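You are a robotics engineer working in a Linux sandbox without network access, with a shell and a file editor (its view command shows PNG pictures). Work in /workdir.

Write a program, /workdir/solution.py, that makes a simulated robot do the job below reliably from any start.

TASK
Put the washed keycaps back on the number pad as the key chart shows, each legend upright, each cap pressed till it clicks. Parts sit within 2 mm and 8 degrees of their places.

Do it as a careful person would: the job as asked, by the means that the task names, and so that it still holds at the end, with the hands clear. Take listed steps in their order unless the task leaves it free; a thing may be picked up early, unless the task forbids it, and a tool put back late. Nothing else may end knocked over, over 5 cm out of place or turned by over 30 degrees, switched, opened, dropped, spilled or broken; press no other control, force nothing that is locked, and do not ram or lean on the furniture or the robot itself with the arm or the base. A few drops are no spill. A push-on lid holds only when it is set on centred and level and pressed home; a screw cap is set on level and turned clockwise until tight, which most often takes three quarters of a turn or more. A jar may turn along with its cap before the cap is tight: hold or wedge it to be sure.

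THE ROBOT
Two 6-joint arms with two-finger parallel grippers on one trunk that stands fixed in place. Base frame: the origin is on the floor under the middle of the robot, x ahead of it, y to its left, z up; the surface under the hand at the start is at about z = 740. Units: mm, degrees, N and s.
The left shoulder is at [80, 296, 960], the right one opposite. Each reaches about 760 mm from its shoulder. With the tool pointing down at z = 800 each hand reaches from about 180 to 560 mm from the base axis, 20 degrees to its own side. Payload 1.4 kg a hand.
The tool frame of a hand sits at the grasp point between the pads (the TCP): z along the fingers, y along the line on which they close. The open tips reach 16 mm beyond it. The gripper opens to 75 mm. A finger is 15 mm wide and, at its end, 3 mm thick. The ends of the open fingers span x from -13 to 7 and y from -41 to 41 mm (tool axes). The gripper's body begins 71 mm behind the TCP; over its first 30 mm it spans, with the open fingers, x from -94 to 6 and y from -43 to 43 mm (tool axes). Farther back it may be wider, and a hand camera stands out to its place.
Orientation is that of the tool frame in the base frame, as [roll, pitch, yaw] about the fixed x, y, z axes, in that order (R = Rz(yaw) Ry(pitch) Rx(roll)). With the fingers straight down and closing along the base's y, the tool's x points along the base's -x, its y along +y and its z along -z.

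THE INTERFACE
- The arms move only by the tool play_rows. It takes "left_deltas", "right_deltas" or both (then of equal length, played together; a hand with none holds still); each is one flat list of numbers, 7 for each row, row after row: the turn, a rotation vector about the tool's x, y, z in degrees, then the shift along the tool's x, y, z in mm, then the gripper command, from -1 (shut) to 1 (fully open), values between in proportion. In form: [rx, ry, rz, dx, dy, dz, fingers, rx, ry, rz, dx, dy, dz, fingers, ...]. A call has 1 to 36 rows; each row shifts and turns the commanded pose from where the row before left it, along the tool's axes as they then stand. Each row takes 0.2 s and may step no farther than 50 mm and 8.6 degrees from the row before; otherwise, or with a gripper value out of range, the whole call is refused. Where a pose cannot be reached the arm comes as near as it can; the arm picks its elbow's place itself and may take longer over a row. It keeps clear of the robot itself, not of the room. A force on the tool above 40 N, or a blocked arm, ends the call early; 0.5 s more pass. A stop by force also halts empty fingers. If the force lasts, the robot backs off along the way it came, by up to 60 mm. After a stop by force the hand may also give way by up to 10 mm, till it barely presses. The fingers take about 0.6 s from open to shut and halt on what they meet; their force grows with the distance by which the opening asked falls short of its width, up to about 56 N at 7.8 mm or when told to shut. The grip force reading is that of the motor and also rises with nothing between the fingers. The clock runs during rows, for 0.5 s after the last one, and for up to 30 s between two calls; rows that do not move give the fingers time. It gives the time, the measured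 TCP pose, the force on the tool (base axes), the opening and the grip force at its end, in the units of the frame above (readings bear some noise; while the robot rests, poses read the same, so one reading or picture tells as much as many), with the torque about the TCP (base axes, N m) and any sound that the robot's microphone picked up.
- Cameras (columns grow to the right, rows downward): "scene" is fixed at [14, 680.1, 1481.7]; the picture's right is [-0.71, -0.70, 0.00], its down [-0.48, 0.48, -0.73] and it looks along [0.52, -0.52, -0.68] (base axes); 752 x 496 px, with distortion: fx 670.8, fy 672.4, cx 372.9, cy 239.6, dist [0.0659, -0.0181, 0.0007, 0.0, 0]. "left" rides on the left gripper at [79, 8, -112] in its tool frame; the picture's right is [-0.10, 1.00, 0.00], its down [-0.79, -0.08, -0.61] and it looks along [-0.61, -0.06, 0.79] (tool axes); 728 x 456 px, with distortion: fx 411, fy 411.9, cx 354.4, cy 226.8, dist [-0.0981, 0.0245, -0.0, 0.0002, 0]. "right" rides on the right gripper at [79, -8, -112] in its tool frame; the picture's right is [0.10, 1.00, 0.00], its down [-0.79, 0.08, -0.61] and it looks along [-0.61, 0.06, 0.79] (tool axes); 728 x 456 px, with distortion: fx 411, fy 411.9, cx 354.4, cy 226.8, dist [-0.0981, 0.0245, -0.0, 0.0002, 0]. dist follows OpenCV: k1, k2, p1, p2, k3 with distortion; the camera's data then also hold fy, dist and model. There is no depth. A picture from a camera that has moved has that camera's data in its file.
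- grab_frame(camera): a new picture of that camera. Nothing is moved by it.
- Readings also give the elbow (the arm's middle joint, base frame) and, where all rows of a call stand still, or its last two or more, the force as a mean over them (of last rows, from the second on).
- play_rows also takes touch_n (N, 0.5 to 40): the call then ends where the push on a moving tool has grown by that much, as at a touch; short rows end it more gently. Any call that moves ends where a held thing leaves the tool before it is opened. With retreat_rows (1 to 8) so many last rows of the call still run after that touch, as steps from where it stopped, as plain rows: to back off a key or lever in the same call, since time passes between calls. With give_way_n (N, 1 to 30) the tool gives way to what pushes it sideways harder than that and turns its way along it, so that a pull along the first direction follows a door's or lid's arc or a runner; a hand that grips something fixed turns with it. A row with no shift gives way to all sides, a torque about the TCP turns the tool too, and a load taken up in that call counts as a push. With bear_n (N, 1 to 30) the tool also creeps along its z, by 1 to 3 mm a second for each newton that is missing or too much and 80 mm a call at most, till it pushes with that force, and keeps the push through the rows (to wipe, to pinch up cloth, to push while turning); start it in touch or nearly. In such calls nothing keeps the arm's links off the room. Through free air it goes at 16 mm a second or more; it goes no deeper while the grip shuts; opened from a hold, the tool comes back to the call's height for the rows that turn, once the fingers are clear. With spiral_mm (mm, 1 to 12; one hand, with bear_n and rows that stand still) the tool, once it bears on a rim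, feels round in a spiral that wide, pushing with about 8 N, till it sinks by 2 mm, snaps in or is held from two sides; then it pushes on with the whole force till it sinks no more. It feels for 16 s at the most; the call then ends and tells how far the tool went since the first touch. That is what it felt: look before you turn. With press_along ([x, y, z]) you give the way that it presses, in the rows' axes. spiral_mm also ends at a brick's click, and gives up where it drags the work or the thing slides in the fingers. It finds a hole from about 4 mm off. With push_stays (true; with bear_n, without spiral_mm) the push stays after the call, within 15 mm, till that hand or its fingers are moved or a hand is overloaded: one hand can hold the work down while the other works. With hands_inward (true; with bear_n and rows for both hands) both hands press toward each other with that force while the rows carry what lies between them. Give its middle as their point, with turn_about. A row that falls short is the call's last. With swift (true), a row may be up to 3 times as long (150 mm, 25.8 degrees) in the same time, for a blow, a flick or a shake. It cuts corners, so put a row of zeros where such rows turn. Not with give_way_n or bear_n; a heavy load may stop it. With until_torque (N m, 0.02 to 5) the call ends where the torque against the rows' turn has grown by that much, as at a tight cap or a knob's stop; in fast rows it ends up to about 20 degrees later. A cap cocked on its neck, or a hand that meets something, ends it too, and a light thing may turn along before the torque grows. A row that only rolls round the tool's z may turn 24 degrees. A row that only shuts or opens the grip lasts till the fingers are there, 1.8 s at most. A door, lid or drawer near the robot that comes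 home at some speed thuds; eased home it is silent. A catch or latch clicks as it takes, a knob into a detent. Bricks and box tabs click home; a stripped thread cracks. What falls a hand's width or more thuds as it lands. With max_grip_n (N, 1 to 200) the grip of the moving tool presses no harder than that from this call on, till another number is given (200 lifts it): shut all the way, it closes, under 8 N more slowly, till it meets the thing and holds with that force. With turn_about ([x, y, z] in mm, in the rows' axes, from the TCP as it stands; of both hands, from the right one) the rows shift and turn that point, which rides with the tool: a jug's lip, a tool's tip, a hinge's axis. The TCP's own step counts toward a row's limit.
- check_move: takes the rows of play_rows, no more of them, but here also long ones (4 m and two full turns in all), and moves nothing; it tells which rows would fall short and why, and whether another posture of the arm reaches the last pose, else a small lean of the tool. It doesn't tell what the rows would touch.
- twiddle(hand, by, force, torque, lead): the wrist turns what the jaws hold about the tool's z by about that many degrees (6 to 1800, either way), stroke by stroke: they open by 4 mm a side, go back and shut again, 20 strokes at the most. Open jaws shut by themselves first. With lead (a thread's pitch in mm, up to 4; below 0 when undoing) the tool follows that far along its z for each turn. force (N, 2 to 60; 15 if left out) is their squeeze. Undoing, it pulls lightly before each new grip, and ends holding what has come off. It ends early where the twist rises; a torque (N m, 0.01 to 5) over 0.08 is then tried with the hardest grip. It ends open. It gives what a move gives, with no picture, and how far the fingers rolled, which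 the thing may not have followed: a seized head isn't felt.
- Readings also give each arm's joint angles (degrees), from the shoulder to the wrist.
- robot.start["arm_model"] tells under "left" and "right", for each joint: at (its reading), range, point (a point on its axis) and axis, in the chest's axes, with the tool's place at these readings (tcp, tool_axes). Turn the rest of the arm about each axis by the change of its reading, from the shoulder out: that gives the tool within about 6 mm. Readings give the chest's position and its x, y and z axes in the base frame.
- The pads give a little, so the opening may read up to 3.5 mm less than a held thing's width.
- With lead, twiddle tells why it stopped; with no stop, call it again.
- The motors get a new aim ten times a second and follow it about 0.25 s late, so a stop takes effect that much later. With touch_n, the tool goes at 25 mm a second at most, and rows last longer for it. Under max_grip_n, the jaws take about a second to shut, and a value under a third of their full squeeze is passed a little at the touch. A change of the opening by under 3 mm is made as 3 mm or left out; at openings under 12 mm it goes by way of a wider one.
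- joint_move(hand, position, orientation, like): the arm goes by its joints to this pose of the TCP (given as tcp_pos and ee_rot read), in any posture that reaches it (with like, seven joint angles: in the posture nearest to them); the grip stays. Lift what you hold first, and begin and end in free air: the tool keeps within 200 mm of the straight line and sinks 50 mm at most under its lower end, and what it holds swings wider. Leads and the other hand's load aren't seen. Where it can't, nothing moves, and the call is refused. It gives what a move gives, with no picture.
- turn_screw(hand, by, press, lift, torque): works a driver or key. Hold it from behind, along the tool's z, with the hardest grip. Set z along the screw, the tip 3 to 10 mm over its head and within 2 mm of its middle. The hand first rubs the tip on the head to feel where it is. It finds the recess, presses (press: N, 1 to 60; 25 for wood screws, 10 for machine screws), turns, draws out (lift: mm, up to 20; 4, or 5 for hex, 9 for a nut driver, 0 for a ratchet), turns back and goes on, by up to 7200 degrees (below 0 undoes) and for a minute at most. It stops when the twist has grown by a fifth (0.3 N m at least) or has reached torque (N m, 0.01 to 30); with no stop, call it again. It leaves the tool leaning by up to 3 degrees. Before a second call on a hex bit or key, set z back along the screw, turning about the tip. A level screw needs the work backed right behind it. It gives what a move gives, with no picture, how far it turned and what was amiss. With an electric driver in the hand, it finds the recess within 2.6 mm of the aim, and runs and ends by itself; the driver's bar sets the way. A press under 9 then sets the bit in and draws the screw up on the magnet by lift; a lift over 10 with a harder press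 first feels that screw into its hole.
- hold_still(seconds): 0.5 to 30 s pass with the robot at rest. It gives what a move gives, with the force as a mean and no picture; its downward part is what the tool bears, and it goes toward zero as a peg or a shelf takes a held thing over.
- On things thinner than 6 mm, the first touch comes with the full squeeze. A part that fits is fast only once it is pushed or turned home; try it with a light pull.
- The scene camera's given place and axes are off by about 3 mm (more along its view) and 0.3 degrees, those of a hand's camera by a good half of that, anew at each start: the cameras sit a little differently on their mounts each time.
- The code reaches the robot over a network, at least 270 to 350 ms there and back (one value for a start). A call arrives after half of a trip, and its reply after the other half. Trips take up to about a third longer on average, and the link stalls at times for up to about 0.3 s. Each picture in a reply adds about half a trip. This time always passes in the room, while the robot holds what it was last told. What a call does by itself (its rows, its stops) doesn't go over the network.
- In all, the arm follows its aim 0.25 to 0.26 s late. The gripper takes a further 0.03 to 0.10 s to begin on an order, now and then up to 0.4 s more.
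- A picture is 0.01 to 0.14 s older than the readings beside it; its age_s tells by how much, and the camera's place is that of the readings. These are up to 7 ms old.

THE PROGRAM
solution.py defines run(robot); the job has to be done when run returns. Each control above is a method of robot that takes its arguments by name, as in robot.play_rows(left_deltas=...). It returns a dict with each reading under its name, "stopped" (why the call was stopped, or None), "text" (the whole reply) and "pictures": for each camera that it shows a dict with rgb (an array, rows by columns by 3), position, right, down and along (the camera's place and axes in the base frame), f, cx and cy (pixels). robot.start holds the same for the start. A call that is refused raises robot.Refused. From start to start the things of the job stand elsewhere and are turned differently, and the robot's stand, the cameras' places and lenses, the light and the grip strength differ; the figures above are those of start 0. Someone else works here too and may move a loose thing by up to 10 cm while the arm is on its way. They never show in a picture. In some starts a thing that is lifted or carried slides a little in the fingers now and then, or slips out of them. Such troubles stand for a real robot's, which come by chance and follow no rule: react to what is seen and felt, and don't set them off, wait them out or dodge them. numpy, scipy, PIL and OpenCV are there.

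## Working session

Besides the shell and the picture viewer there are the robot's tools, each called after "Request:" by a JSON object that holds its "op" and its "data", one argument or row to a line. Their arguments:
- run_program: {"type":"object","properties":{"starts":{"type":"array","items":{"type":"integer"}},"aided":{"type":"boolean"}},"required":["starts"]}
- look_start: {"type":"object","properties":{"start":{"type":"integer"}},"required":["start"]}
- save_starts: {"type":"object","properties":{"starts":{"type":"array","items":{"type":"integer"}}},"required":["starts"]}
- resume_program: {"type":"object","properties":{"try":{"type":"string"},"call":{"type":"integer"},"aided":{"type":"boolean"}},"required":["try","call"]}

Start 0 reads:
time_s: 0.0
left_tcp_pos: [308.8, 248.5, 985.5]
left_ee_rot: [179.6, 0.1, 179.8]
left_force: [-0.1, 0.5, -0.3]
left_moment: [0.02, -0.01, 0.01]
left_width: 75.0
left_finger_force: 0.1
left_joint angles: [10.2, 5.4, 0.0, 97.6, 76.9, 90.4, 10.0]
left_elbow: [104.2, 291.8, 1222.9]
right_tcp_pos: [265.5, -66.0, 998.3]
right_ee_rot: [-179.7, 0.4, -179.5]
right_force: [-0.3, -0.8, -0.6]
right_moment: [0.0, -0.03, 0.03]
right_width: 75.0
right_finger_force: 0.0
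right_joint angles: [43.5, 15.6, 0.0, 82.6, 81.8, 90.5, 42.9]
right_elbow: [126.2, -238.0, 1213.9]
chest position: [0.1, 0.1, 960.0]
chest axes: [[1.0, -0.0002, 0.0], [0.0002, 1.0, 0.0], [0.0, 0.0, 1.0]]
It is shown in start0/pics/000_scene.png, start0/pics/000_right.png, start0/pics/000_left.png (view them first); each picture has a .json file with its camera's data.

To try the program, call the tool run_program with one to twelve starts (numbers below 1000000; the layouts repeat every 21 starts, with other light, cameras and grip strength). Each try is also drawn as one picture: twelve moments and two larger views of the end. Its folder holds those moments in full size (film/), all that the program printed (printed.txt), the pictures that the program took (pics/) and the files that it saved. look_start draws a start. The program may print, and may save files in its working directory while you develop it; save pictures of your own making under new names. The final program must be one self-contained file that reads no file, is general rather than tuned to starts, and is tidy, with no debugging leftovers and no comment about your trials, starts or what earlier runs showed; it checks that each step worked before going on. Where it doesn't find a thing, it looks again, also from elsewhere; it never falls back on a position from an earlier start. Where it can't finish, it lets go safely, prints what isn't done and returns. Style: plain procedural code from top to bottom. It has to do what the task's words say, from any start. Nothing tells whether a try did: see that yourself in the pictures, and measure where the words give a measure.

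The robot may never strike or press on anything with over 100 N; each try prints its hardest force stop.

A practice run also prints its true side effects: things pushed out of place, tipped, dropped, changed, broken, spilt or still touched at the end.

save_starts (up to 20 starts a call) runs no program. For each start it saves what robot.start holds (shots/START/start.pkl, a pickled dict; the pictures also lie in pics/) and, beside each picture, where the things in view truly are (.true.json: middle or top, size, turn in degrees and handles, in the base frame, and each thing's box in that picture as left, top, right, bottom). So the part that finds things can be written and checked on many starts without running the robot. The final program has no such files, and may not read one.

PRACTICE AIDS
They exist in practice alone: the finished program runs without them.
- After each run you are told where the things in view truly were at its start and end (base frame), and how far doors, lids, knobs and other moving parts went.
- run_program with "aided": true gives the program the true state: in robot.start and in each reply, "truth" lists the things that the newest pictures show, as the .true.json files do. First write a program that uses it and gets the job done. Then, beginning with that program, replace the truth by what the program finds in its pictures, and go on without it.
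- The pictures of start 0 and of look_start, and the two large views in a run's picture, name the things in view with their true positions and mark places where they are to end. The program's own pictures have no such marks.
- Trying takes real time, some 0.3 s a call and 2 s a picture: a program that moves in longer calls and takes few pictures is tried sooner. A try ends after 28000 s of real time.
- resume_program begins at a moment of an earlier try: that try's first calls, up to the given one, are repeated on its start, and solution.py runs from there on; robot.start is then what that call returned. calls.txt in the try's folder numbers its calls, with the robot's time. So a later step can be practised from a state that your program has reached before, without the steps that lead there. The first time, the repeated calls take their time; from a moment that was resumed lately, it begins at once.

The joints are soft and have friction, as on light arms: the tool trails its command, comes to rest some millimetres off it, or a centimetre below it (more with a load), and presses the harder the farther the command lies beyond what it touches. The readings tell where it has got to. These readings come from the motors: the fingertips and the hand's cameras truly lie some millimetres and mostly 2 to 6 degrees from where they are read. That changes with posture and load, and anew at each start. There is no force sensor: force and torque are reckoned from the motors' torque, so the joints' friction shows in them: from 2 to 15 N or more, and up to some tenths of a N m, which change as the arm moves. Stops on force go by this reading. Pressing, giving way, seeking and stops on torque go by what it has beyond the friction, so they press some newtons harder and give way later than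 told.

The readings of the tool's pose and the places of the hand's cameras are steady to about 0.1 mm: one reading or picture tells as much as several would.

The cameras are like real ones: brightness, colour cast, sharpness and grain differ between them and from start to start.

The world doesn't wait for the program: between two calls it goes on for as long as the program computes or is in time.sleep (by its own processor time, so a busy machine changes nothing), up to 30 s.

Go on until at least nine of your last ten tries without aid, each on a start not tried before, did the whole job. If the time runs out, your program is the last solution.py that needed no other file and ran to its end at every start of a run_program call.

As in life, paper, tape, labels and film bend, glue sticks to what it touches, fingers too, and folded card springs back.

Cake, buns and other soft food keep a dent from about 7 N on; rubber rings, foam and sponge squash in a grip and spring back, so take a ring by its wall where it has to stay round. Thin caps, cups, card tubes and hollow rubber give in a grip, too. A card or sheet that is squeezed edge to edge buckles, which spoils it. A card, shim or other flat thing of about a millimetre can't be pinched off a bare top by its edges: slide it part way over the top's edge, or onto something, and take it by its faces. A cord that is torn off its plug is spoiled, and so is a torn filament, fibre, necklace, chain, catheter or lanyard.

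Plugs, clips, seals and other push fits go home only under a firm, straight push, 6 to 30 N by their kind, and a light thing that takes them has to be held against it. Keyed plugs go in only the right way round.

```bash
cd /workdir; ls -laR . | head -50; cat start0/pics/*.json; nproc; free -g; python3 -V
```

```text
.:
total 16
drwxr-xr-x  4 agent agent 4096 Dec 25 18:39 .
drwxr-xr-x 22 root  root  4096 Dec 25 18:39 ..
drwxr-xr-x  2 agent agent 4096 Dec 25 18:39 pics
drwxr-xr-x  3 agent agent 4096 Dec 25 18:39 start0

./pics:
total 8
drwxr-xr-x 2 agent agent 4096 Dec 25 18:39 .
drwxr-xr-x 4 agent agent 4096 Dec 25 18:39 ..

./start0:
total 12
drwxr-xr-x 3 agent agent 4096 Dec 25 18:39 .
drwxr-xr-x 4 agent agent 4096 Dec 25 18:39 ..
drwxr-xr-x 2 agent agent 4096 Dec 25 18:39 pics

./start0/pics:
total 1216
drwxr-xr-x 2 agent agent   4096 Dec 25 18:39 .
drwxr-xr-x 3 agent agent   4096 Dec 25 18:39 ..
-rw-r--r-- 1 agent agent    270 Jan  1  1970 000_left.json
-rw-r--r-- 1 agent agent 377384 Jan  1  1970 000_left.png
-rw-r--r-- 1 agent agent    273 Jan  1  1970 000_right.json
-rw-r--r-- 1 agent agent 346074 Jan  1  1970 000_right.png
-rw-r--r-- 1 agent agent    270 Jan  1  1970 000_scene.json
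-rw-r--r-- 1 agent agent 494656 Jan  1  1970 000_scene.png
{"position": [229.7, 255.1, 1097.5], "right": [0.1021, 0.9947, 0.0071], "down": [0.7855, -0.085, 0.613], "along": [0.6103, -0.057, -0.7901], "f": 411.0, "cx": 354.4, "cy": 226.8, "fy": 411.9, "dist": [-0.0981, 0.0245, -0.0, 0.0002, 0], "model": "radial", "age_s": 0.017}{"position": [186.1, -73.2, 1109.7], "right": [-0.1063, 0.9943, -0.0067], "down": [0.7817, 0.0879, 0.6174], "along": [0.6145, 0.0603, -0.7866], "f": 411.0, "cx": 354.4, "cy": 226.8, "fy": 411.9, "dist": [-0.0981, 0.0245, -0.0, 0.0002, 0], "model": "radial", "age_s": 0.032}{"position": [14.0, 680.1, 1481.7], "right": [-0.712, -0.7022, 0.0], "down": [-0.4766, 0.4833, -0.7344], "along": [0.5157, -0.5229, -0.6787], "f": 670.8, "cx": 372.9, "cy": 239.6, "fy": 672.4, "dist": [0.0659, -0.0181, 0.0007, 0.0, 0], "model": "radial", "age_s": 0.013}2
               total        used        free      shared  buff/cache   available
Mem:               3           0           3           0           0           3
Swap:              0           0           0
Python 3.13.15
```

View /workdir/start0/pics/000_scene.png

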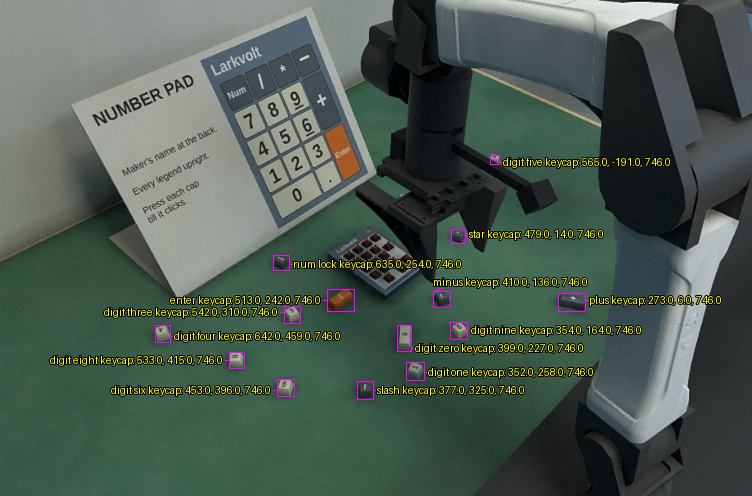

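View /workdir/start0/pics/000_right.png

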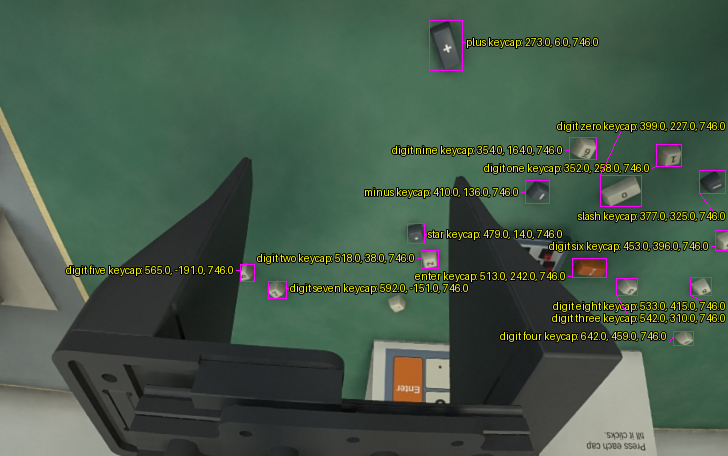

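View /workdir/start0/pics/000_left.png

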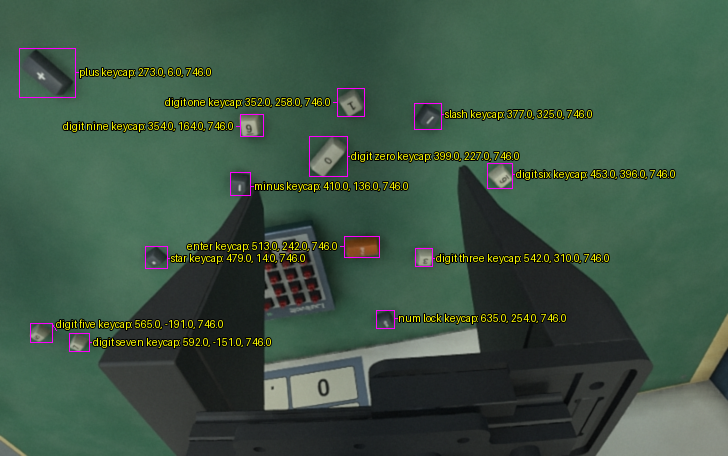

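Request:
{"op": "save_starts", "data": {
  "starts": [0,1,2,3,4,5,6,7,8,9,10,11,12,13,14,15,16,17,18,19]
}}

```text
shots/0: start.pkl, pics/000_scene.true.json, pics/000_right.true.json, pics/000_left.true.json
shots/1: start.pkl, pics/000_scene.true.json, pics/000_right.true.json, pics/000_left.true.json
shots/2: start.pkl, pics/000_scene.true.json, pics/000_right.true.json, pics/000_left.true.json
shots/3: start.pkl, pics/000_scene.true.json, pics/000_right.true.json, pics/000_left.true.json
shots/4: start.pkl, pics/000_scene.true.json, pics/000_right.true.json, pics/000_left.true.json
shots/5: start.pkl, pics/000_scene.true.json, pics/000_right.true.json, pics/000_left.true.json
shots/6: start.pkl, pics/000_scene.true.json, pics/000_right.true.json, pics/000_left.true.json
shots/7: start.pkl, pics/000_scene.true.json, pics/000_right.true.json, pics/000_left.true.json
shots/8: start.pkl, pics/000_scene.true.json, pics/000_right.true.json, pics/000_left.true.json
shots/9: start.pkl, pics/000_scene.true.json, pics/000_right.true.json, pics/000_left.true.json
shots/10: start.pkl, pics/000_scene.true.json, pics/000_right.true.json, pics/000_left.true.json
shots/11: start.pkl, pics/000_scene.true.json, pics/000_right.true.json, pics/000_left.true.json
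shots/12: start.pkl, pics/000_scene.true.json, pics/000_right.true.json, pics/000_left.true.json
shots/13: start.pkl, pics/000_scene.true.json, pics/000_right.true.json, pics/000_left.true.json
shots/14: start.pkl, pics/000_scene.true.json, pics/000_right.true.json, pics/000_left.true.json
shots/15: start.pkl, pics/000_scene.true.json, pics/000_right.true.json, pics/000_left.true.json
shots/16: start.pkl, pics/000_scene.true.json, pics/000_right.true.json, pics/000_left.true.json
shots/17: start.pkl, pics/000_scene.true.json, pics/000_right.true.json, pics/000_left.true.json
shots/18: start.pkl, pics/000_scene.true.json, pics/000_right.true.json, pics/000_left.true.json
shots/19: start.pkl, pics/000_scene.true.json, pics/000_right.true.json, pics/000_left.true.json
```

Request:
{"op": "look_start", "data": {
  "start": 1
}}

```text
time_s: 0.0
left_tcp_pos: [264.5, 461.9, 974.0]
left_ee_rot: [179.8, -0.6, -179.4]
left_force: [0.5, -0.7, 0.2]
left_moment: [-0.02, 0.01, 0.01]
left_width: 75.0
left_finger_force: 0.0
left_joint angles: [-33.0, 5.7, 0.0, 100.0, 74.6, 90.4, -32.4]
left_elbow: [98.9, 324.9, 1223.0]
right_tcp_pos: [310.0, -118.6, 958.3]
right_ee_rot: [179.4, -0.2, -179.4]
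right_force: [1.2, -0.2, -0.2]
right_moment: [0.0, -0.01, 0.02]
right_width: 75.0
right_finger_force: 0.1
right_joint angles: [31.5, 16.1, 0.0, 91.1, 72.7, 89.4, 30.9]
right_elbow: [140.0, -251.0, 1213.8]
chest position: [0.1, -0.1, 960.1]
chest axes: [[1.0, -0.0002, 0.0], [0.0002, 1.0, 0.0], [0.0, 0.0, 1.0]]
pictures: runs/002_start1/pics/000_scene.png, runs/002_start1/pics/000_right.png, runs/002_start1/pics/000_left.png
```

```bash
cd /workdir; cat shots/0/pics/000_scene.true.json; echo; python3 -c "
import pickle
d=pickle.load(open('shots/0/start.pkl','rb'))
for k,v in d.items():
    if k=='pictures':
        for c,p in v.items(): print(c,{a:(b if a!='rgb' else b.shape) for a,b in p.items()})
    else: print(k,repr(v))
"; pip list 2>/dev/null; fc-list | head -20
```

```text
{"time_s": 0.0, "things": [{"name": "num lock keycap", "centre": [635.0, 254.0, 746.0], "size": [18.0, 18.0, 12.0], "yaw": 15.0, "tilt": 0, "foot_top_z": [740.0, 752.0], "box": [273, 255, 289, 270]}, {"name": "slash keycap", "centre": [377.0, 325.0, 746.0], "size": [18.0, 18.0, 12.0], "yaw": 52.0, "tilt": 0, "foot_top_z": [740.0, 752.0], "box": [357, 381, 373, 399]}, {"name": "star keycap", "centre": [479.0, 14.0, 746.0], "size": [18.0, 18.0, 12.0], "yaw": -69.0, "tilt": 0, "foot_top_z": [740.0, 752.0], "box": [451, 229, 465, 243]}, {"name": "minus keycap", "centre": [410.0, 136.0, 746.0], "size": [18.0, 18.0, 12.0], "yaw": -19.0, "tilt": 0, "foot_top_z": [740.0, 752.0], "box": [433, 291, 450, 307]}, {"name": "digit seven keycap", "centre": [592.0, -151.0, 746.0], "size": [18.0, 18.0, 12.0], "yaw": 129.0, "tilt": 0, "foot_top_z": [740.0, 752.0]}, {"name": "digit eight keycap", "centre": [533.0, 415.0, 746.0], "size": [18.0, 18.0, 12.0], "yaw": -42.0, "tilt": 0, "foot_top_z": [740.0, 752.0], "box":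 [229, 352, 244, 368]}, {"name": "digit nine keycap", "centre": [354.0, 164.0, 746.0], "size": [18.0, 18.0, 12.0], "yaw": 82.0, "tilt": 0, "foot_top_z": [740.0, 752.0], "box": [450, 322, 467, 339]}, {"name": "plus keycap", "centre": [273.0, 6.0, 746.0], "size": [18.0, 37.0, 12.0], "yaw": 119.0, "tilt": 0, "foot_top_z": [740.0, 752.0], "box": [558, 293, 585, 311]}, {"name": "digit four keycap", "centre": [642.0, 459.0, 746.0], "size": [18.0, 18.0, 12.0], "yaw": 68.0, "tilt": 0, "foot_top_z": [740.0, 752.0], "box": [155, 325, 170, 342]}, {"name": "digit five keycap", "centre": [565.0, -191.0, 746.0], "size": [18.0, 18.0, 12.0], "yaw": -156.0, "tilt": 0, "foot_top_z": [740.0, 752.0], "box": [490, 155, 499, 164]}, {"name": "digit six keycap", "centre": [453.0, 396.0, 746.0], "size": [18.0, 18.0, 12.0], "yaw": -145.0, "tilt": 0, "foot_top_z": [740.0, 752.0], "box": [277, 379, 294, 396]}, {"name": "digit one keycap", "centre": [352.0, 258.0, 746.0], "size": [18.0, 18.0, 12.0], "yaw": -70.0, "tilt": 0, "foot_top_z": [740.0, 752.0], "box": [406, 362, 424, 380]}, {"name": "digit two keycap", "centre": [518.0, 38.0, 746.0], "size": [18.0, 18.0, 12.0], "yaw": -160.0, "tilt": 0, "foot_top_z": [740.0, 752.0]}, {"name": "digit three keycap", "centre": [542.0, 310.0, 746.0], "size": [18.0, 18.0, 12.0], "yaw": -102.0, "tilt": 0, "foot_top_z": [740.0, 752.0], "box": [284, 306, 300, 323]}, {"name": "enter keycap", "centre": [513.0, 242.0, 746.0], "size": [18.0, 37.0, 12.0], "yaw": -4.0, "tilt": 0, "foot_top_z": [740.0, 752.0], "box": [327, 289, 354, 311]}, {"name": "digit zero keycap", "centre": [399.0, 227.0, 746.0], "size": [37.0, 18.0, 12.0], "yaw": -49.0, "tilt": 0, "foot_top_z": [740.0, 752.0], "box": [397, 325, 411, 351]}]}
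stopped None
text 'time_s: 0.0\nleft_tcp_pos: [308.8, 248.5, 985.5]\nleft_ee_rot: [179.6, 0.1, 179.8]\nleft_force: [-0.1, 0.5, -0.3]\nleft_moment: [0.02, -0.01, 0.01]\nleft_width: 75.0\nleft_finger_force: 0.1\nleft_joint angles: [10.2, 5.4, 0.0, 97.6, 76.9, 90.4, 10.0]\nleft_elbow: [104.2, 291.8, 1222.9]\nright_tcp_pos: [265.5, -66.0, 998.3]\nright_ee_rot: [-179.7, 0.4, -179.5]\nright_force: [-0.3, -0.8, -0.6]\nright_moment: [0.0, -0.03, 0.03]\nright_width: 75.0\nright_finger_force: 0.0\nright_joint angles: [43.5, 15.6, 0.0, 82.6, 81.8, 90.5, 42.9]\nright_elbow: [126.2, -238.0, 1213.9]\nchest position: [0.1, 0.1, 960.0]\nchest axes: [[1.0, -0.0002, 0.0], [0.0002, 1.0, 0.0], [0.0, 0.0, 1.0]]'
time_s 0.0
left_tcp_pos [308.8, 248.5, 985.5]
left_ee_rot [179.6, 0.1, 179.8]
left_force [-0.1, 0.5, -0.3]
left_moment [0.02, -0.01, 0.01]
left_width 75.0
left_finger_force 0.1
left_joint angles [10.2, 5.4, 0.0, 97.6, 76.9, 90.4, 10.0]
left_elbow [104.2, 291.8, 1222.9]
right_tcp_pos [265.5, -66.0, 998.3]
right_ee_rot [-179.7, 0.4, -179.5]
right_force [-0.3, -0.8, -0.6]
right_moment [0.0, -0.03, 0.03]
right_width 75.0
right_finger_force 0.0
right_joint angles [43.5, 15.6, 0.0, 82.6, 81.8, 90.5, 42.9]
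right_elbow [126.2, -238.0, 1213.9]
chest position [0.1, 0.1, 960.0]
chest axes [[1.0, -0.0002, 0.0], [0.0002, 1.0, 0.0], [0.0, 0.0, 1.0]]
scene {'position': array([  14. ,  680.1, 1481.7]), 'right': array([-0.712 , -0.7022,  0.    ]), 'down': array([-0.4766,  0.4833, -0.7344]), 'along': array([ 0.5157, -0.5229, -0.6787]), 'f': 670.8, 'cx': 372.9, 'cy': 239.6, 'fy': 672.4, 'dist': array([ 0.0659, -0.0181,  0.0007,  0.    ,  0.    ]), 'model': 'radial', 'age_s': 0.013, 'rgb': (496, 752, 3)}
right {'position': array([ 186.1,  -73.2, 1109.7]), 'right': array([-0.1063,  0.9943, -0.0067]), 'down': array([0.7817, 0.0879, 0.6174]), 'along': array([ 0.6145,  0.0603, -0.7866]), 'f': 411.0, 'cx': 354.4, 'cy': 226.8, 'fy': 411.9, 'dist': array([-0.0981,  0.0245, -0.    ,  0.0002,  0.    ]), 'model': 'radial', 'age_s': 0.032, 'rgb': (456, 728, 3)}
left {'position': array([ 229.7,  255.1, 1097.5]), 'right': array([0.1021, 0.9947, 0.0071]), 'down': array([ 0.7855, -0.085 ,  0.613 ]), 'along': array([ 0.6103, -0.057 , -0.7901]), 'f': 411.0, 'cx': 354.4, 'cy': 226.8, 'fy': 411.9, 'dist': array([-0.0981,  0.0245, -0.    ,  0.0002,  0.    ]), 'model': 'radial', 'age_s': 0.017, 'rgb': (456, 728, 3)}
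arm_model {'left': {'at': [10.21, 5.42, 0.0, 97.64, 76.92, 90.4, 10.0], 'range': [[-148.0, 173.0], [-88.0, 118.0], [0.0, 0.0], [2.0, 175.0], [-88.0, 88.0], [2.0, 178.0], [-118.0, 118.0]], 'point': [[60.0, 300.0, -40.9], [79.7, 296.4, 0.0], [79.7, 296.4, 0.0], [104.2, 292.0, 262.8], [352.5, 247.3, 265.9], [391.4, 240.3, 191.9], [352.5, 247.6, 156.6]], 'axis': [[0.0, 0.0, -1.0], [0.1773, 0.9842, 0.0], [0.0, 0.0, 0.0], [0.1773, 0.9842, 0.0], [0.1773, 0.9842, 0.0], [0.9842, -0.1773, 0.0002], [-0.0014, -0.0068, 1.0]], 'slides': [False, False, False, False, False, False, False], 'tcp': [308.7, 248.6, 25.5], 'tool_axes': [[-1.0, 0.0037, -0.0014], [0.0037, 1.0, 0.0068], [0.0014, 0.0068, -1.0]]}, 'right': {'at': [43.47, 15.56, 0.0, 82.61, 81.76, 90.54, 42.91], 'range': [[-148.0, 173.0], [-88.0, 118.0], [0.0, 0.0], [2.0, 175.0], [-88.0, 88.0], [2.0, 178.0], [-118.0, 118.0]], 'point': [[60.0, -300.0, -40.9], [74.5, -286.2, 0.0], [74.5, -286.2, 0.0], [125.9, -237.5, 254.3], [308.1, -64.8, 278.9], [336.9, -37.6, 204.9], [308.4, -65.0, 169.6]], 'axis': [[0.0, 0.0, 1.0], [-0.6879, 0.7258, 0.0], [0.0, 0.0, 0.0], [-0.6879, 0.7258, 0.0], [-0.6879, 0.7258, 0.0], [-0.7258, -0.6879, -0.0011], [0.0073, -0.006, -1.0]], 'slides': [False, False, False, False, False, False, False], 'tcp': [265.4, -66.2, 38.3], 'tool_axes': [[-0.9999, -0.0097, -0.0072], [-0.0097, 0.9999, -0.0061], [0.0073, -0.006, -1.0]]}}bash: fc-list: command not found
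```

View /workdir/runs/002_start1/pics/000_scene.png

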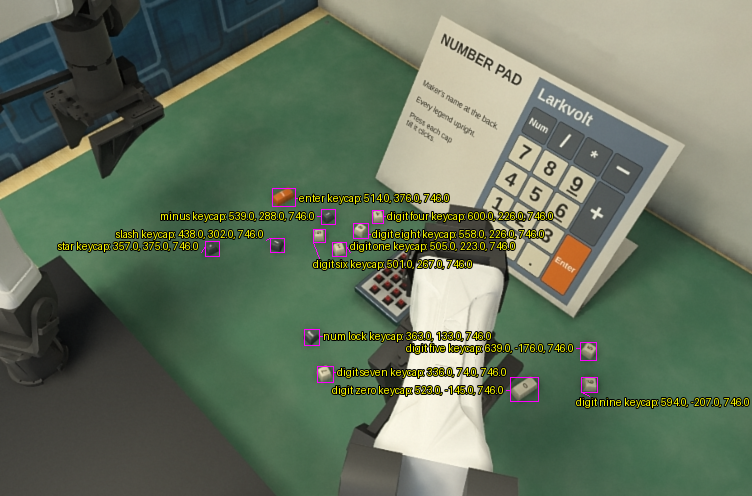

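View /workdir/dev/m0.png

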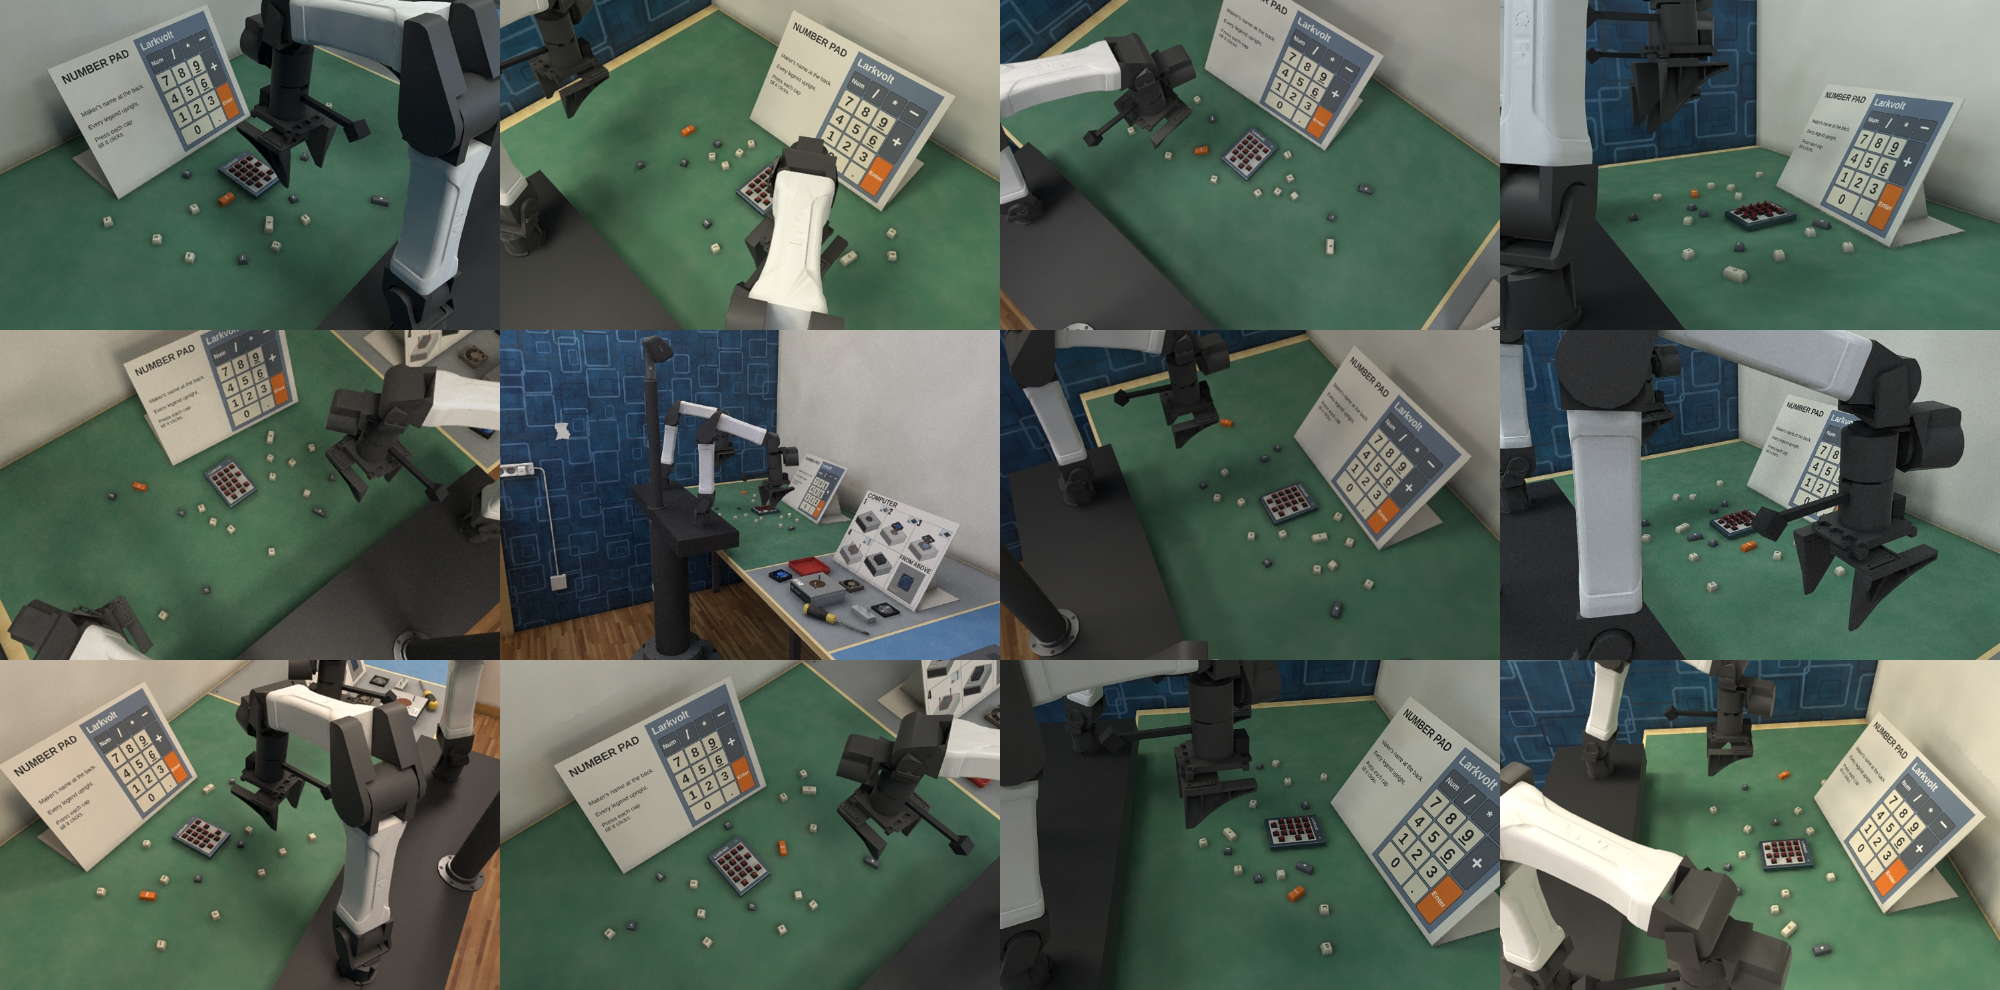

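View /workdir/dev/m1.png

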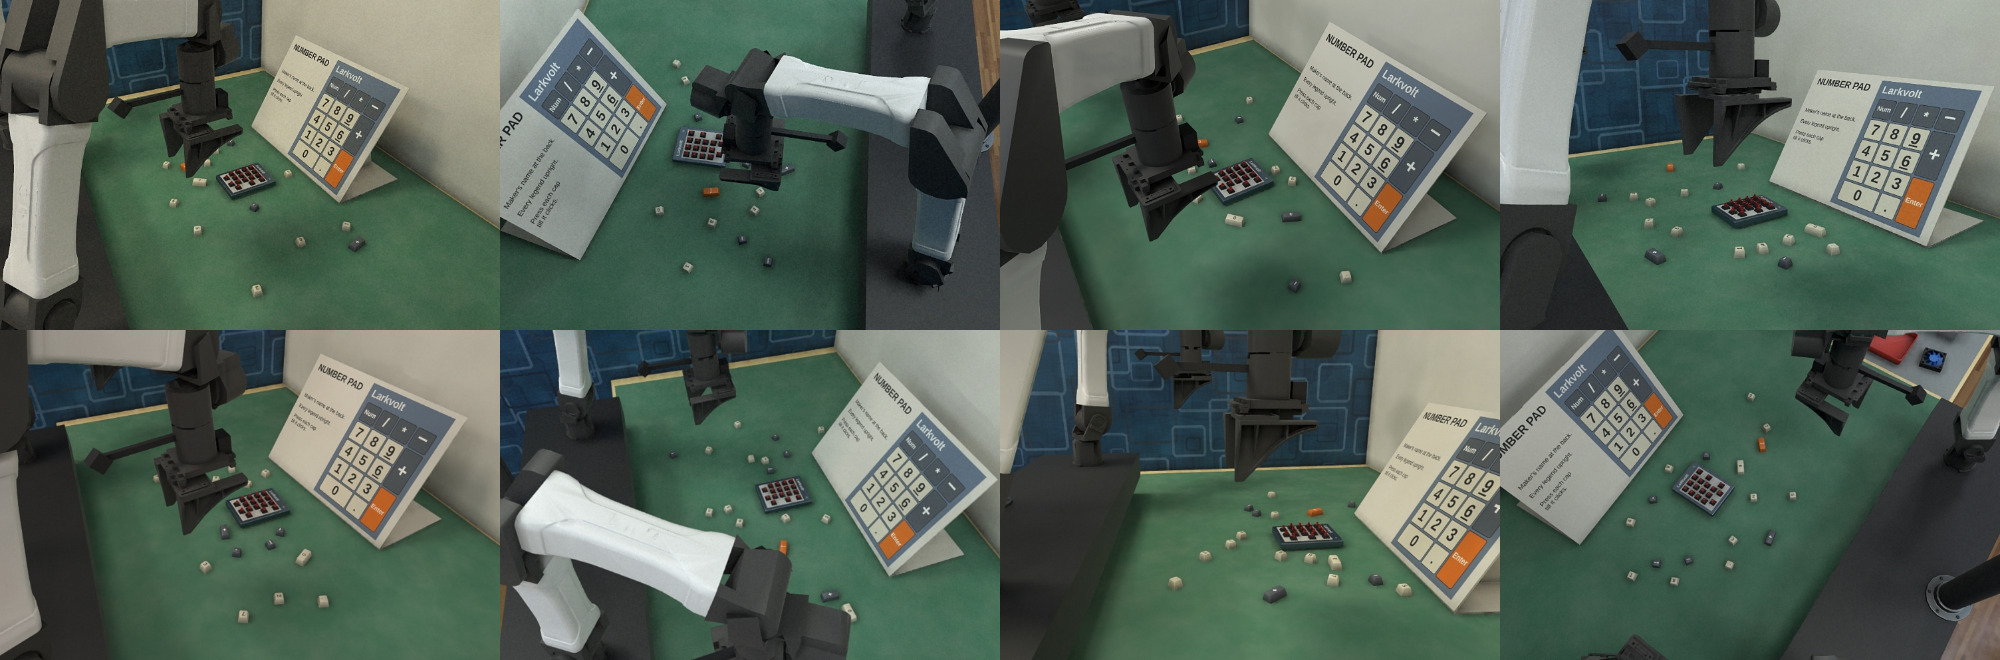

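```bash
cd /workdir; cat > dev/kin0.py <<'E'
import pickle,json,numpy as np
from scipy.spatial.transform import Rotation as Rot
np.set_printoptions(precision=2,suppress=True,linewidth=200)
d=pickle.load(open('shots/0/start.pkl','rb'))
def fk(m,q):
    R=np.eye(3);t=np.zeros(3);pts=[];axs=[]
    for i in range(7):
        a=np.array(m['axis'][i]);p=np.array(m['point'][i])
        pts.append(R@p+t);axs.append(R@a)
        if np.linalg.norm(a)<.5: continue
        r=Rot.from_rotvec(a/np.linalg.norm(a)*np.radians(q[i]-m['at'][i])).as_matrix()
        t=t+R@(p-r@p);R=R@r
    return R@np.array(m['tcp'])+t,R@np.array(m['tool_axes']).T,np.array(pts),np.array(axs)
for h in ['left','right']:
    m=d['arm_model'][h]
    p,R,pts,axs=fk(m,[0,0,0,90,90,90,0])
    print(h,p,R,np.hstack([pts,axs]),sep='\n')
for s in range(20):
    th={}
    for c in ['scene','left','right']:
        for t in json.load(open(f'shots/{s}/pics/000_{c}.true.json'))['things']:
            th[t['name']]=t
    P=np.array([t['centre'] for t in th.values()])[:,:2]
    dl=np.linalg.norm(P-[60,300],axis=1);dr=np.linalg.norm(P-[60,-300],axis=1)
    m=np.minimum(dl,dr);o=np.argsort(-m)
    print(s,[(int(m[i]),int(P[i,0]),int(P[i,1])) for i in o[:6]])
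E
python3 dev/kin0.py
cat > dev/plot.py <<'E'
import pickle,json,numpy as np,cv2
ims=[]
for s in range(20):
    d=pickle.load(open(f'shots/{s}/start.pkl','rb'))
    p=d['pictures']['scene']
    X,Y=np.meshgrid(np.arange(1000,150,-2.),np.arange(600,-400,-2.),indexing='ij')
    W=np.stack([X,Y,X*0+746],-1)-p['position']
    z=W@p['along'];x=W@p['right']/z;y=W@p['down']/z;r=x*x+y*y;k=1+p['dist'][0]*r+p['dist'][1]*r*r
    im=cv2.remap(p['rgb'][:,:,::-1],(p['f']*x*k+p['cx']).astype('f4'),(p['fy']*y*k+p['cy']).astype('f4'),1)
    for b in (300,-300): cv2.circle(im,((600-b)//2,(1000-60)//2),534//2,(0,255,255),1)
    for c in ['scene']:
        for t in json.load(open(f'shots/{s}/pics/000_{c}.true.json'))['things']:
            cv2.circle(im,(int(600-t['centre'][1])//2,int(1000-t['centre'][0])//2),8,(255,0,255),1)
    cv2.putText(im,str(s),(5,25),0,.8,(255,255,255),2)
    ims.append(cv2.resize(im,None,fx=.8,fy=.8,interpolation=cv2.INTER_AREA))
cv2.imwrite('dev/m0.png',np.vstack([np.hstack(ims[i:i+5]) for i in range(0,20,5)]))
E
python3 dev/plot.py
```

```text
left
[280.95 299.97  83.67]
[[-1.  0. -0.]
 [ 0.  1. -0.]
 [ 0. -0. -1.]]
[[ 60.   300.   -40.9    0.     0.    -1.  ]
 [ 80.03 299.95   0.     0.     1.     0.  ]
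 [ 80.03 299.95   0.     0.     0.     0.  ]
 [ 79.98 299.96 263.98   0.     1.    -0.  ]
 [325.05 299.98 324.01   0.     1.    -0.  ]
 [364.55 299.99 249.99   1.    -0.    -0.  ]
 [324.96 300.03 214.71   0.     0.     1.  ]]
right
[ 280.99 -299.98   83.71]
[[-1.  0. -0.]
 [ 0.  1.  0.]
 [ 0.  0. -1.]]
[[  60.   -300.    -40.9     0.      0.      1.  ]
 [  80.02 -299.96    0.      0.      1.      0.  ]
 [  80.02 -299.96    0.      0.      0.      0.  ]
 [  80.01 -299.97  263.97    0.      1.     -0.  ]
 [ 325.01 -299.99  324.      0.      1.     -0.  ]
 [ 364.54 -300.06  249.95   -1.      0.      0.  ]
 [ 324.96 -300.01  214.7    -0.      0.     -1.  ]]
0 [(603, 642, 459), (576, 635, 254), (552, 592, -151), (527, 518, 38), (516, 565, -191), (507, 479, 14)]
1 [(592, 639, -176), (559, 549, -28), (545, 600, 226), (542, 594, -207), (503, 558, 226), (488, 523, -145)]
2 [(601, 658, -239), (601, 596, -28), (539, 550, -75), (496, 546, 400), (496, 520, -114), (494, 500, -75)]
3 [(653, 713, 331), (605, 612, -52), (554, 565, -72), (537, 579, -160), (522, 581, 267), (511, 561, 195)]
4 [(627, 687, 328), (609, 668, 255), (543, 575, -126), (511, 523, -83), (484, 535, 205), (481, 474, -54)]
5 [(597, 608, -61), (561, 600, -146), (544, 604, 329), (538, 584, 174), (526, 574, 412), (492, 548, 236)]
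6 [(620, 611, -14), (613, 625, 62), (562, 552, 27), (558, 590, -125), (534, 593, 336), (510, 502, -45)]
7 [(611, 594, 2), (578, 627, 416), (551, 588, -141), (537, 518, -19), (500, 560, 278), (495, 487, 48)]
8 [(634, 622, -6), (576, 634, 246), (575, 625, 409), (569, 582, -72), (509, 500, -43), (490, 529, -158)]
9 [(644, 632, 4), (572, 625, 209), (570, 628, -247), (565, 607, -158), (529, 585, 368), (526, 581, -224)]
10 [(594, 653, 254), (541, 578, 143), (529, 530, -57), (501, 544, -168), (495, 553, 246), (478, 537, 334)]
11 [(641, 701, 334), (577, 612, 130), (541, 595, 215), (529, 583, 384), (505, 559, -221), (503, 508, -71)]
12 [(644, 642, 24), (599, 651, -200), (579, 637, -251), (573, 633, 298), (520, 576, 231), (507, 501, -48)]
13 [(574, 612, -140), (563, 557, -35), (538, 593, 221), (493, 528, -144), (480, 483, -72), (463, 438, 32)]
14 [(673, 722, 426), (609, 632, 90), (592, 650, 358), (587, 568, 4), (582, 620, 140), (479, 517, 444)]
15 [(723, 783, 333), (622, 678, 372), (588, 586, -36), (527, 520, -42), (490, 550, 269), (480, 512, 462)]
16 [(565, 611, 172), (544, 541, -44), (516, 548, -130), (510, 547, 147), (497, 502, -71), (481, 536, 227)]
17 [(662, 722, 267), (600, 607, -53), (539, 589, 195), (528, 511, -24), (520, 580, 272), (498, 558, -295)]
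18 [(649, 707, 246), (577, 623, -173), (557, 593, -137), (544, 595, 198), (540, 548, -68), (515, 509, -46)]
19 [(624, 634, 54), (584, 578, -29), (576, 614, 141), (565, 620, 218), (529, 587, -244), (494, 488, -52)]
```

View /workdir/dev/m0.png

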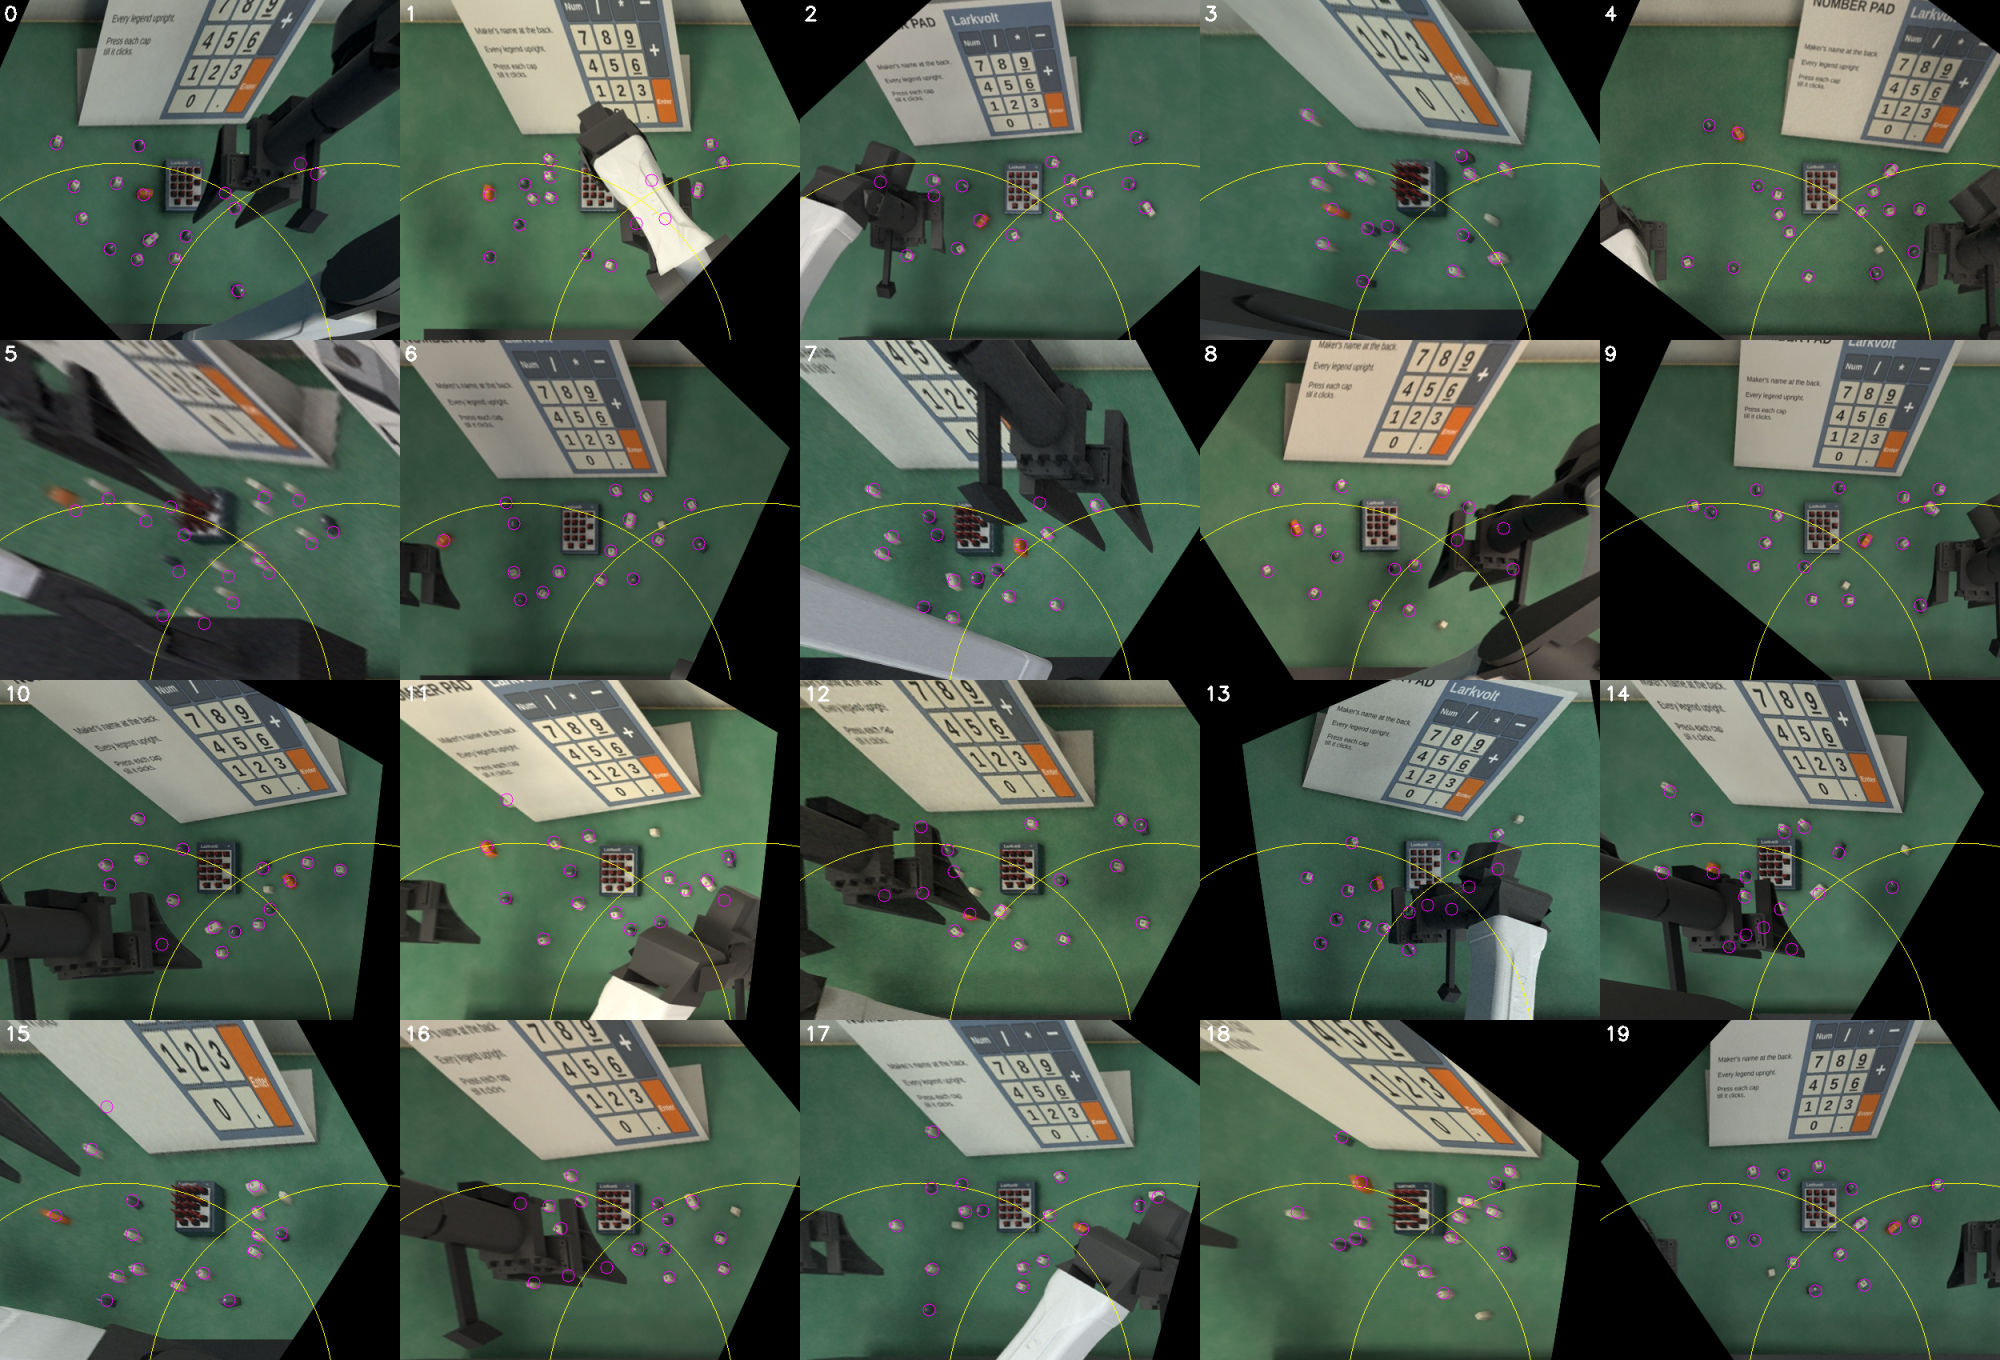

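```bash
cd /workdir; cat > dev/base0.py <<'E'
import time, pickle
import numpy as np, cv2
from scipy.spatial.transform import Rotation as Rot
np.set_printoptions(precision=2,suppress=True,linewidth=200)
S={}
def rot(v): return Rot.from_rotvec(np.radians(v)).as_matrix()
def tool(yaw,tilt,side=0):
    return rot([0,0,yaw])@rot([0,-tilt,0])@rot([side,0,0])@np.diag([-1.,1,-1])
def pose(h,r=None):
    r=r or S['r']
    return np.array(r[h+'_tcp_pos'],float),Rot.from_euler('xyz',r[h+'_ee_rot'],degrees=True).as_matrix()
def init(robot):
    S['robot']=robot;S['r']=robot.start;S['log']=[]
    S['cmd']={h:pose(h) for h in('left','right')};S['g']={h:robot.start[h+'_width']/37.5-1 for h in('left','right')}
def note(r,h,tag=''):
    S['r']=r
    p,R=pose(h);cp,cR=S['cmd'][h]
    print(tag,'t',r['time_s'],'p',p,'err',p-cp,np.degrees(Rot.from_matrix(R@cR.T).as_rotvec()),'F',r[h+'_force'],'w',r[h+'_width'],r[h+'_finger_force'],'q',r[h+'_joint angles'],r['stopped'],list(r.get('pictures',{})),{k:v for k,v in r.items() if 'sound' in k or 'hear' in k},flush=True)
def move(h,p=None,R=None,g=None,step=25,astep=6,still=0,tag='',**kw):
    p0,R0=S['cmd'][h]
    p=p0 if p is None else np.array(p,float);R=R0 if R is None else R
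    if g is not None:S['g'][h]=g
    rv=Rot.from_matrix(R0.T@R).as_rotvec(degrees=True)
    n=int(max(1,np.ceil(np.linalg.norm(p-p0)/step),np.ceil(np.linalg.norm(rv)/astep)))
    rows=[]
    for i in range(n):
        Ri=R0@rot(rv*i/n)
        rows.append(list(rv/n)+list(Ri.T@(p-p0)/n)+[S['g'][h]])
    rows+=[[0]*6+[S['g'][h]]]*still
    for i in range(0,len(rows),36):
        t=time.time()
        r=S['robot'].play_rows(**{h+'_deltas':[float(x) for x in np.ravel(rows[i:i+36])]},**kw)
    S['cmd'][h]=(p,R)
    note(r,h,tag+' %.1fs'%(time.time()-t))
    return r
def grab(c,name=None):
    t=time.time()
    r=S['robot'].grab_frame(camera=c)
    if name:
        cv2.imwrite(name+'.png',r['pictures'][c]['rgb'][:,:,::-1]);pickle.dump((r,S['r']),open(name+'.pkl','wb'))
    print('grab',c,'%.1fs'%(time.time()-t))
    return r
E
cat dev/base0.py > solution.py; cat >> solution.py <<'E'
def run(robot):
    init(robot)
    print([a for a in dir(robot) if not a.startswith('_')])
    print(robot.start.get('truth'))
    r=move('left',[430,140,860],tool(0,0))
    print(r['text']);print(r.keys())
    r=grab('left','a1');print(r['text']);print(r.keys())
    for i in range(3): move('left',tag='zero')
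    move('left',[500,140,830],tool(0,10));r=grab('left','a2')
    print(r.get('truth'))
    move('left',[540,140,800],tool(0,20),g=-0.5);grab('left','a3');grab('scene','s3')
    move('left',[520,100,830],tool(70,-10),g=1);grab('left','a4')
    move('right',[400,-60,800],tool(40,-10),g=1);grab('right','a5')
    r=robot.hold_still(seconds=0.5);print(r['text'])
    r=robot.check_move(left_deltas=[0,0,0,0,0,10,1]);print(r)
E
```

```text
(no output)
```

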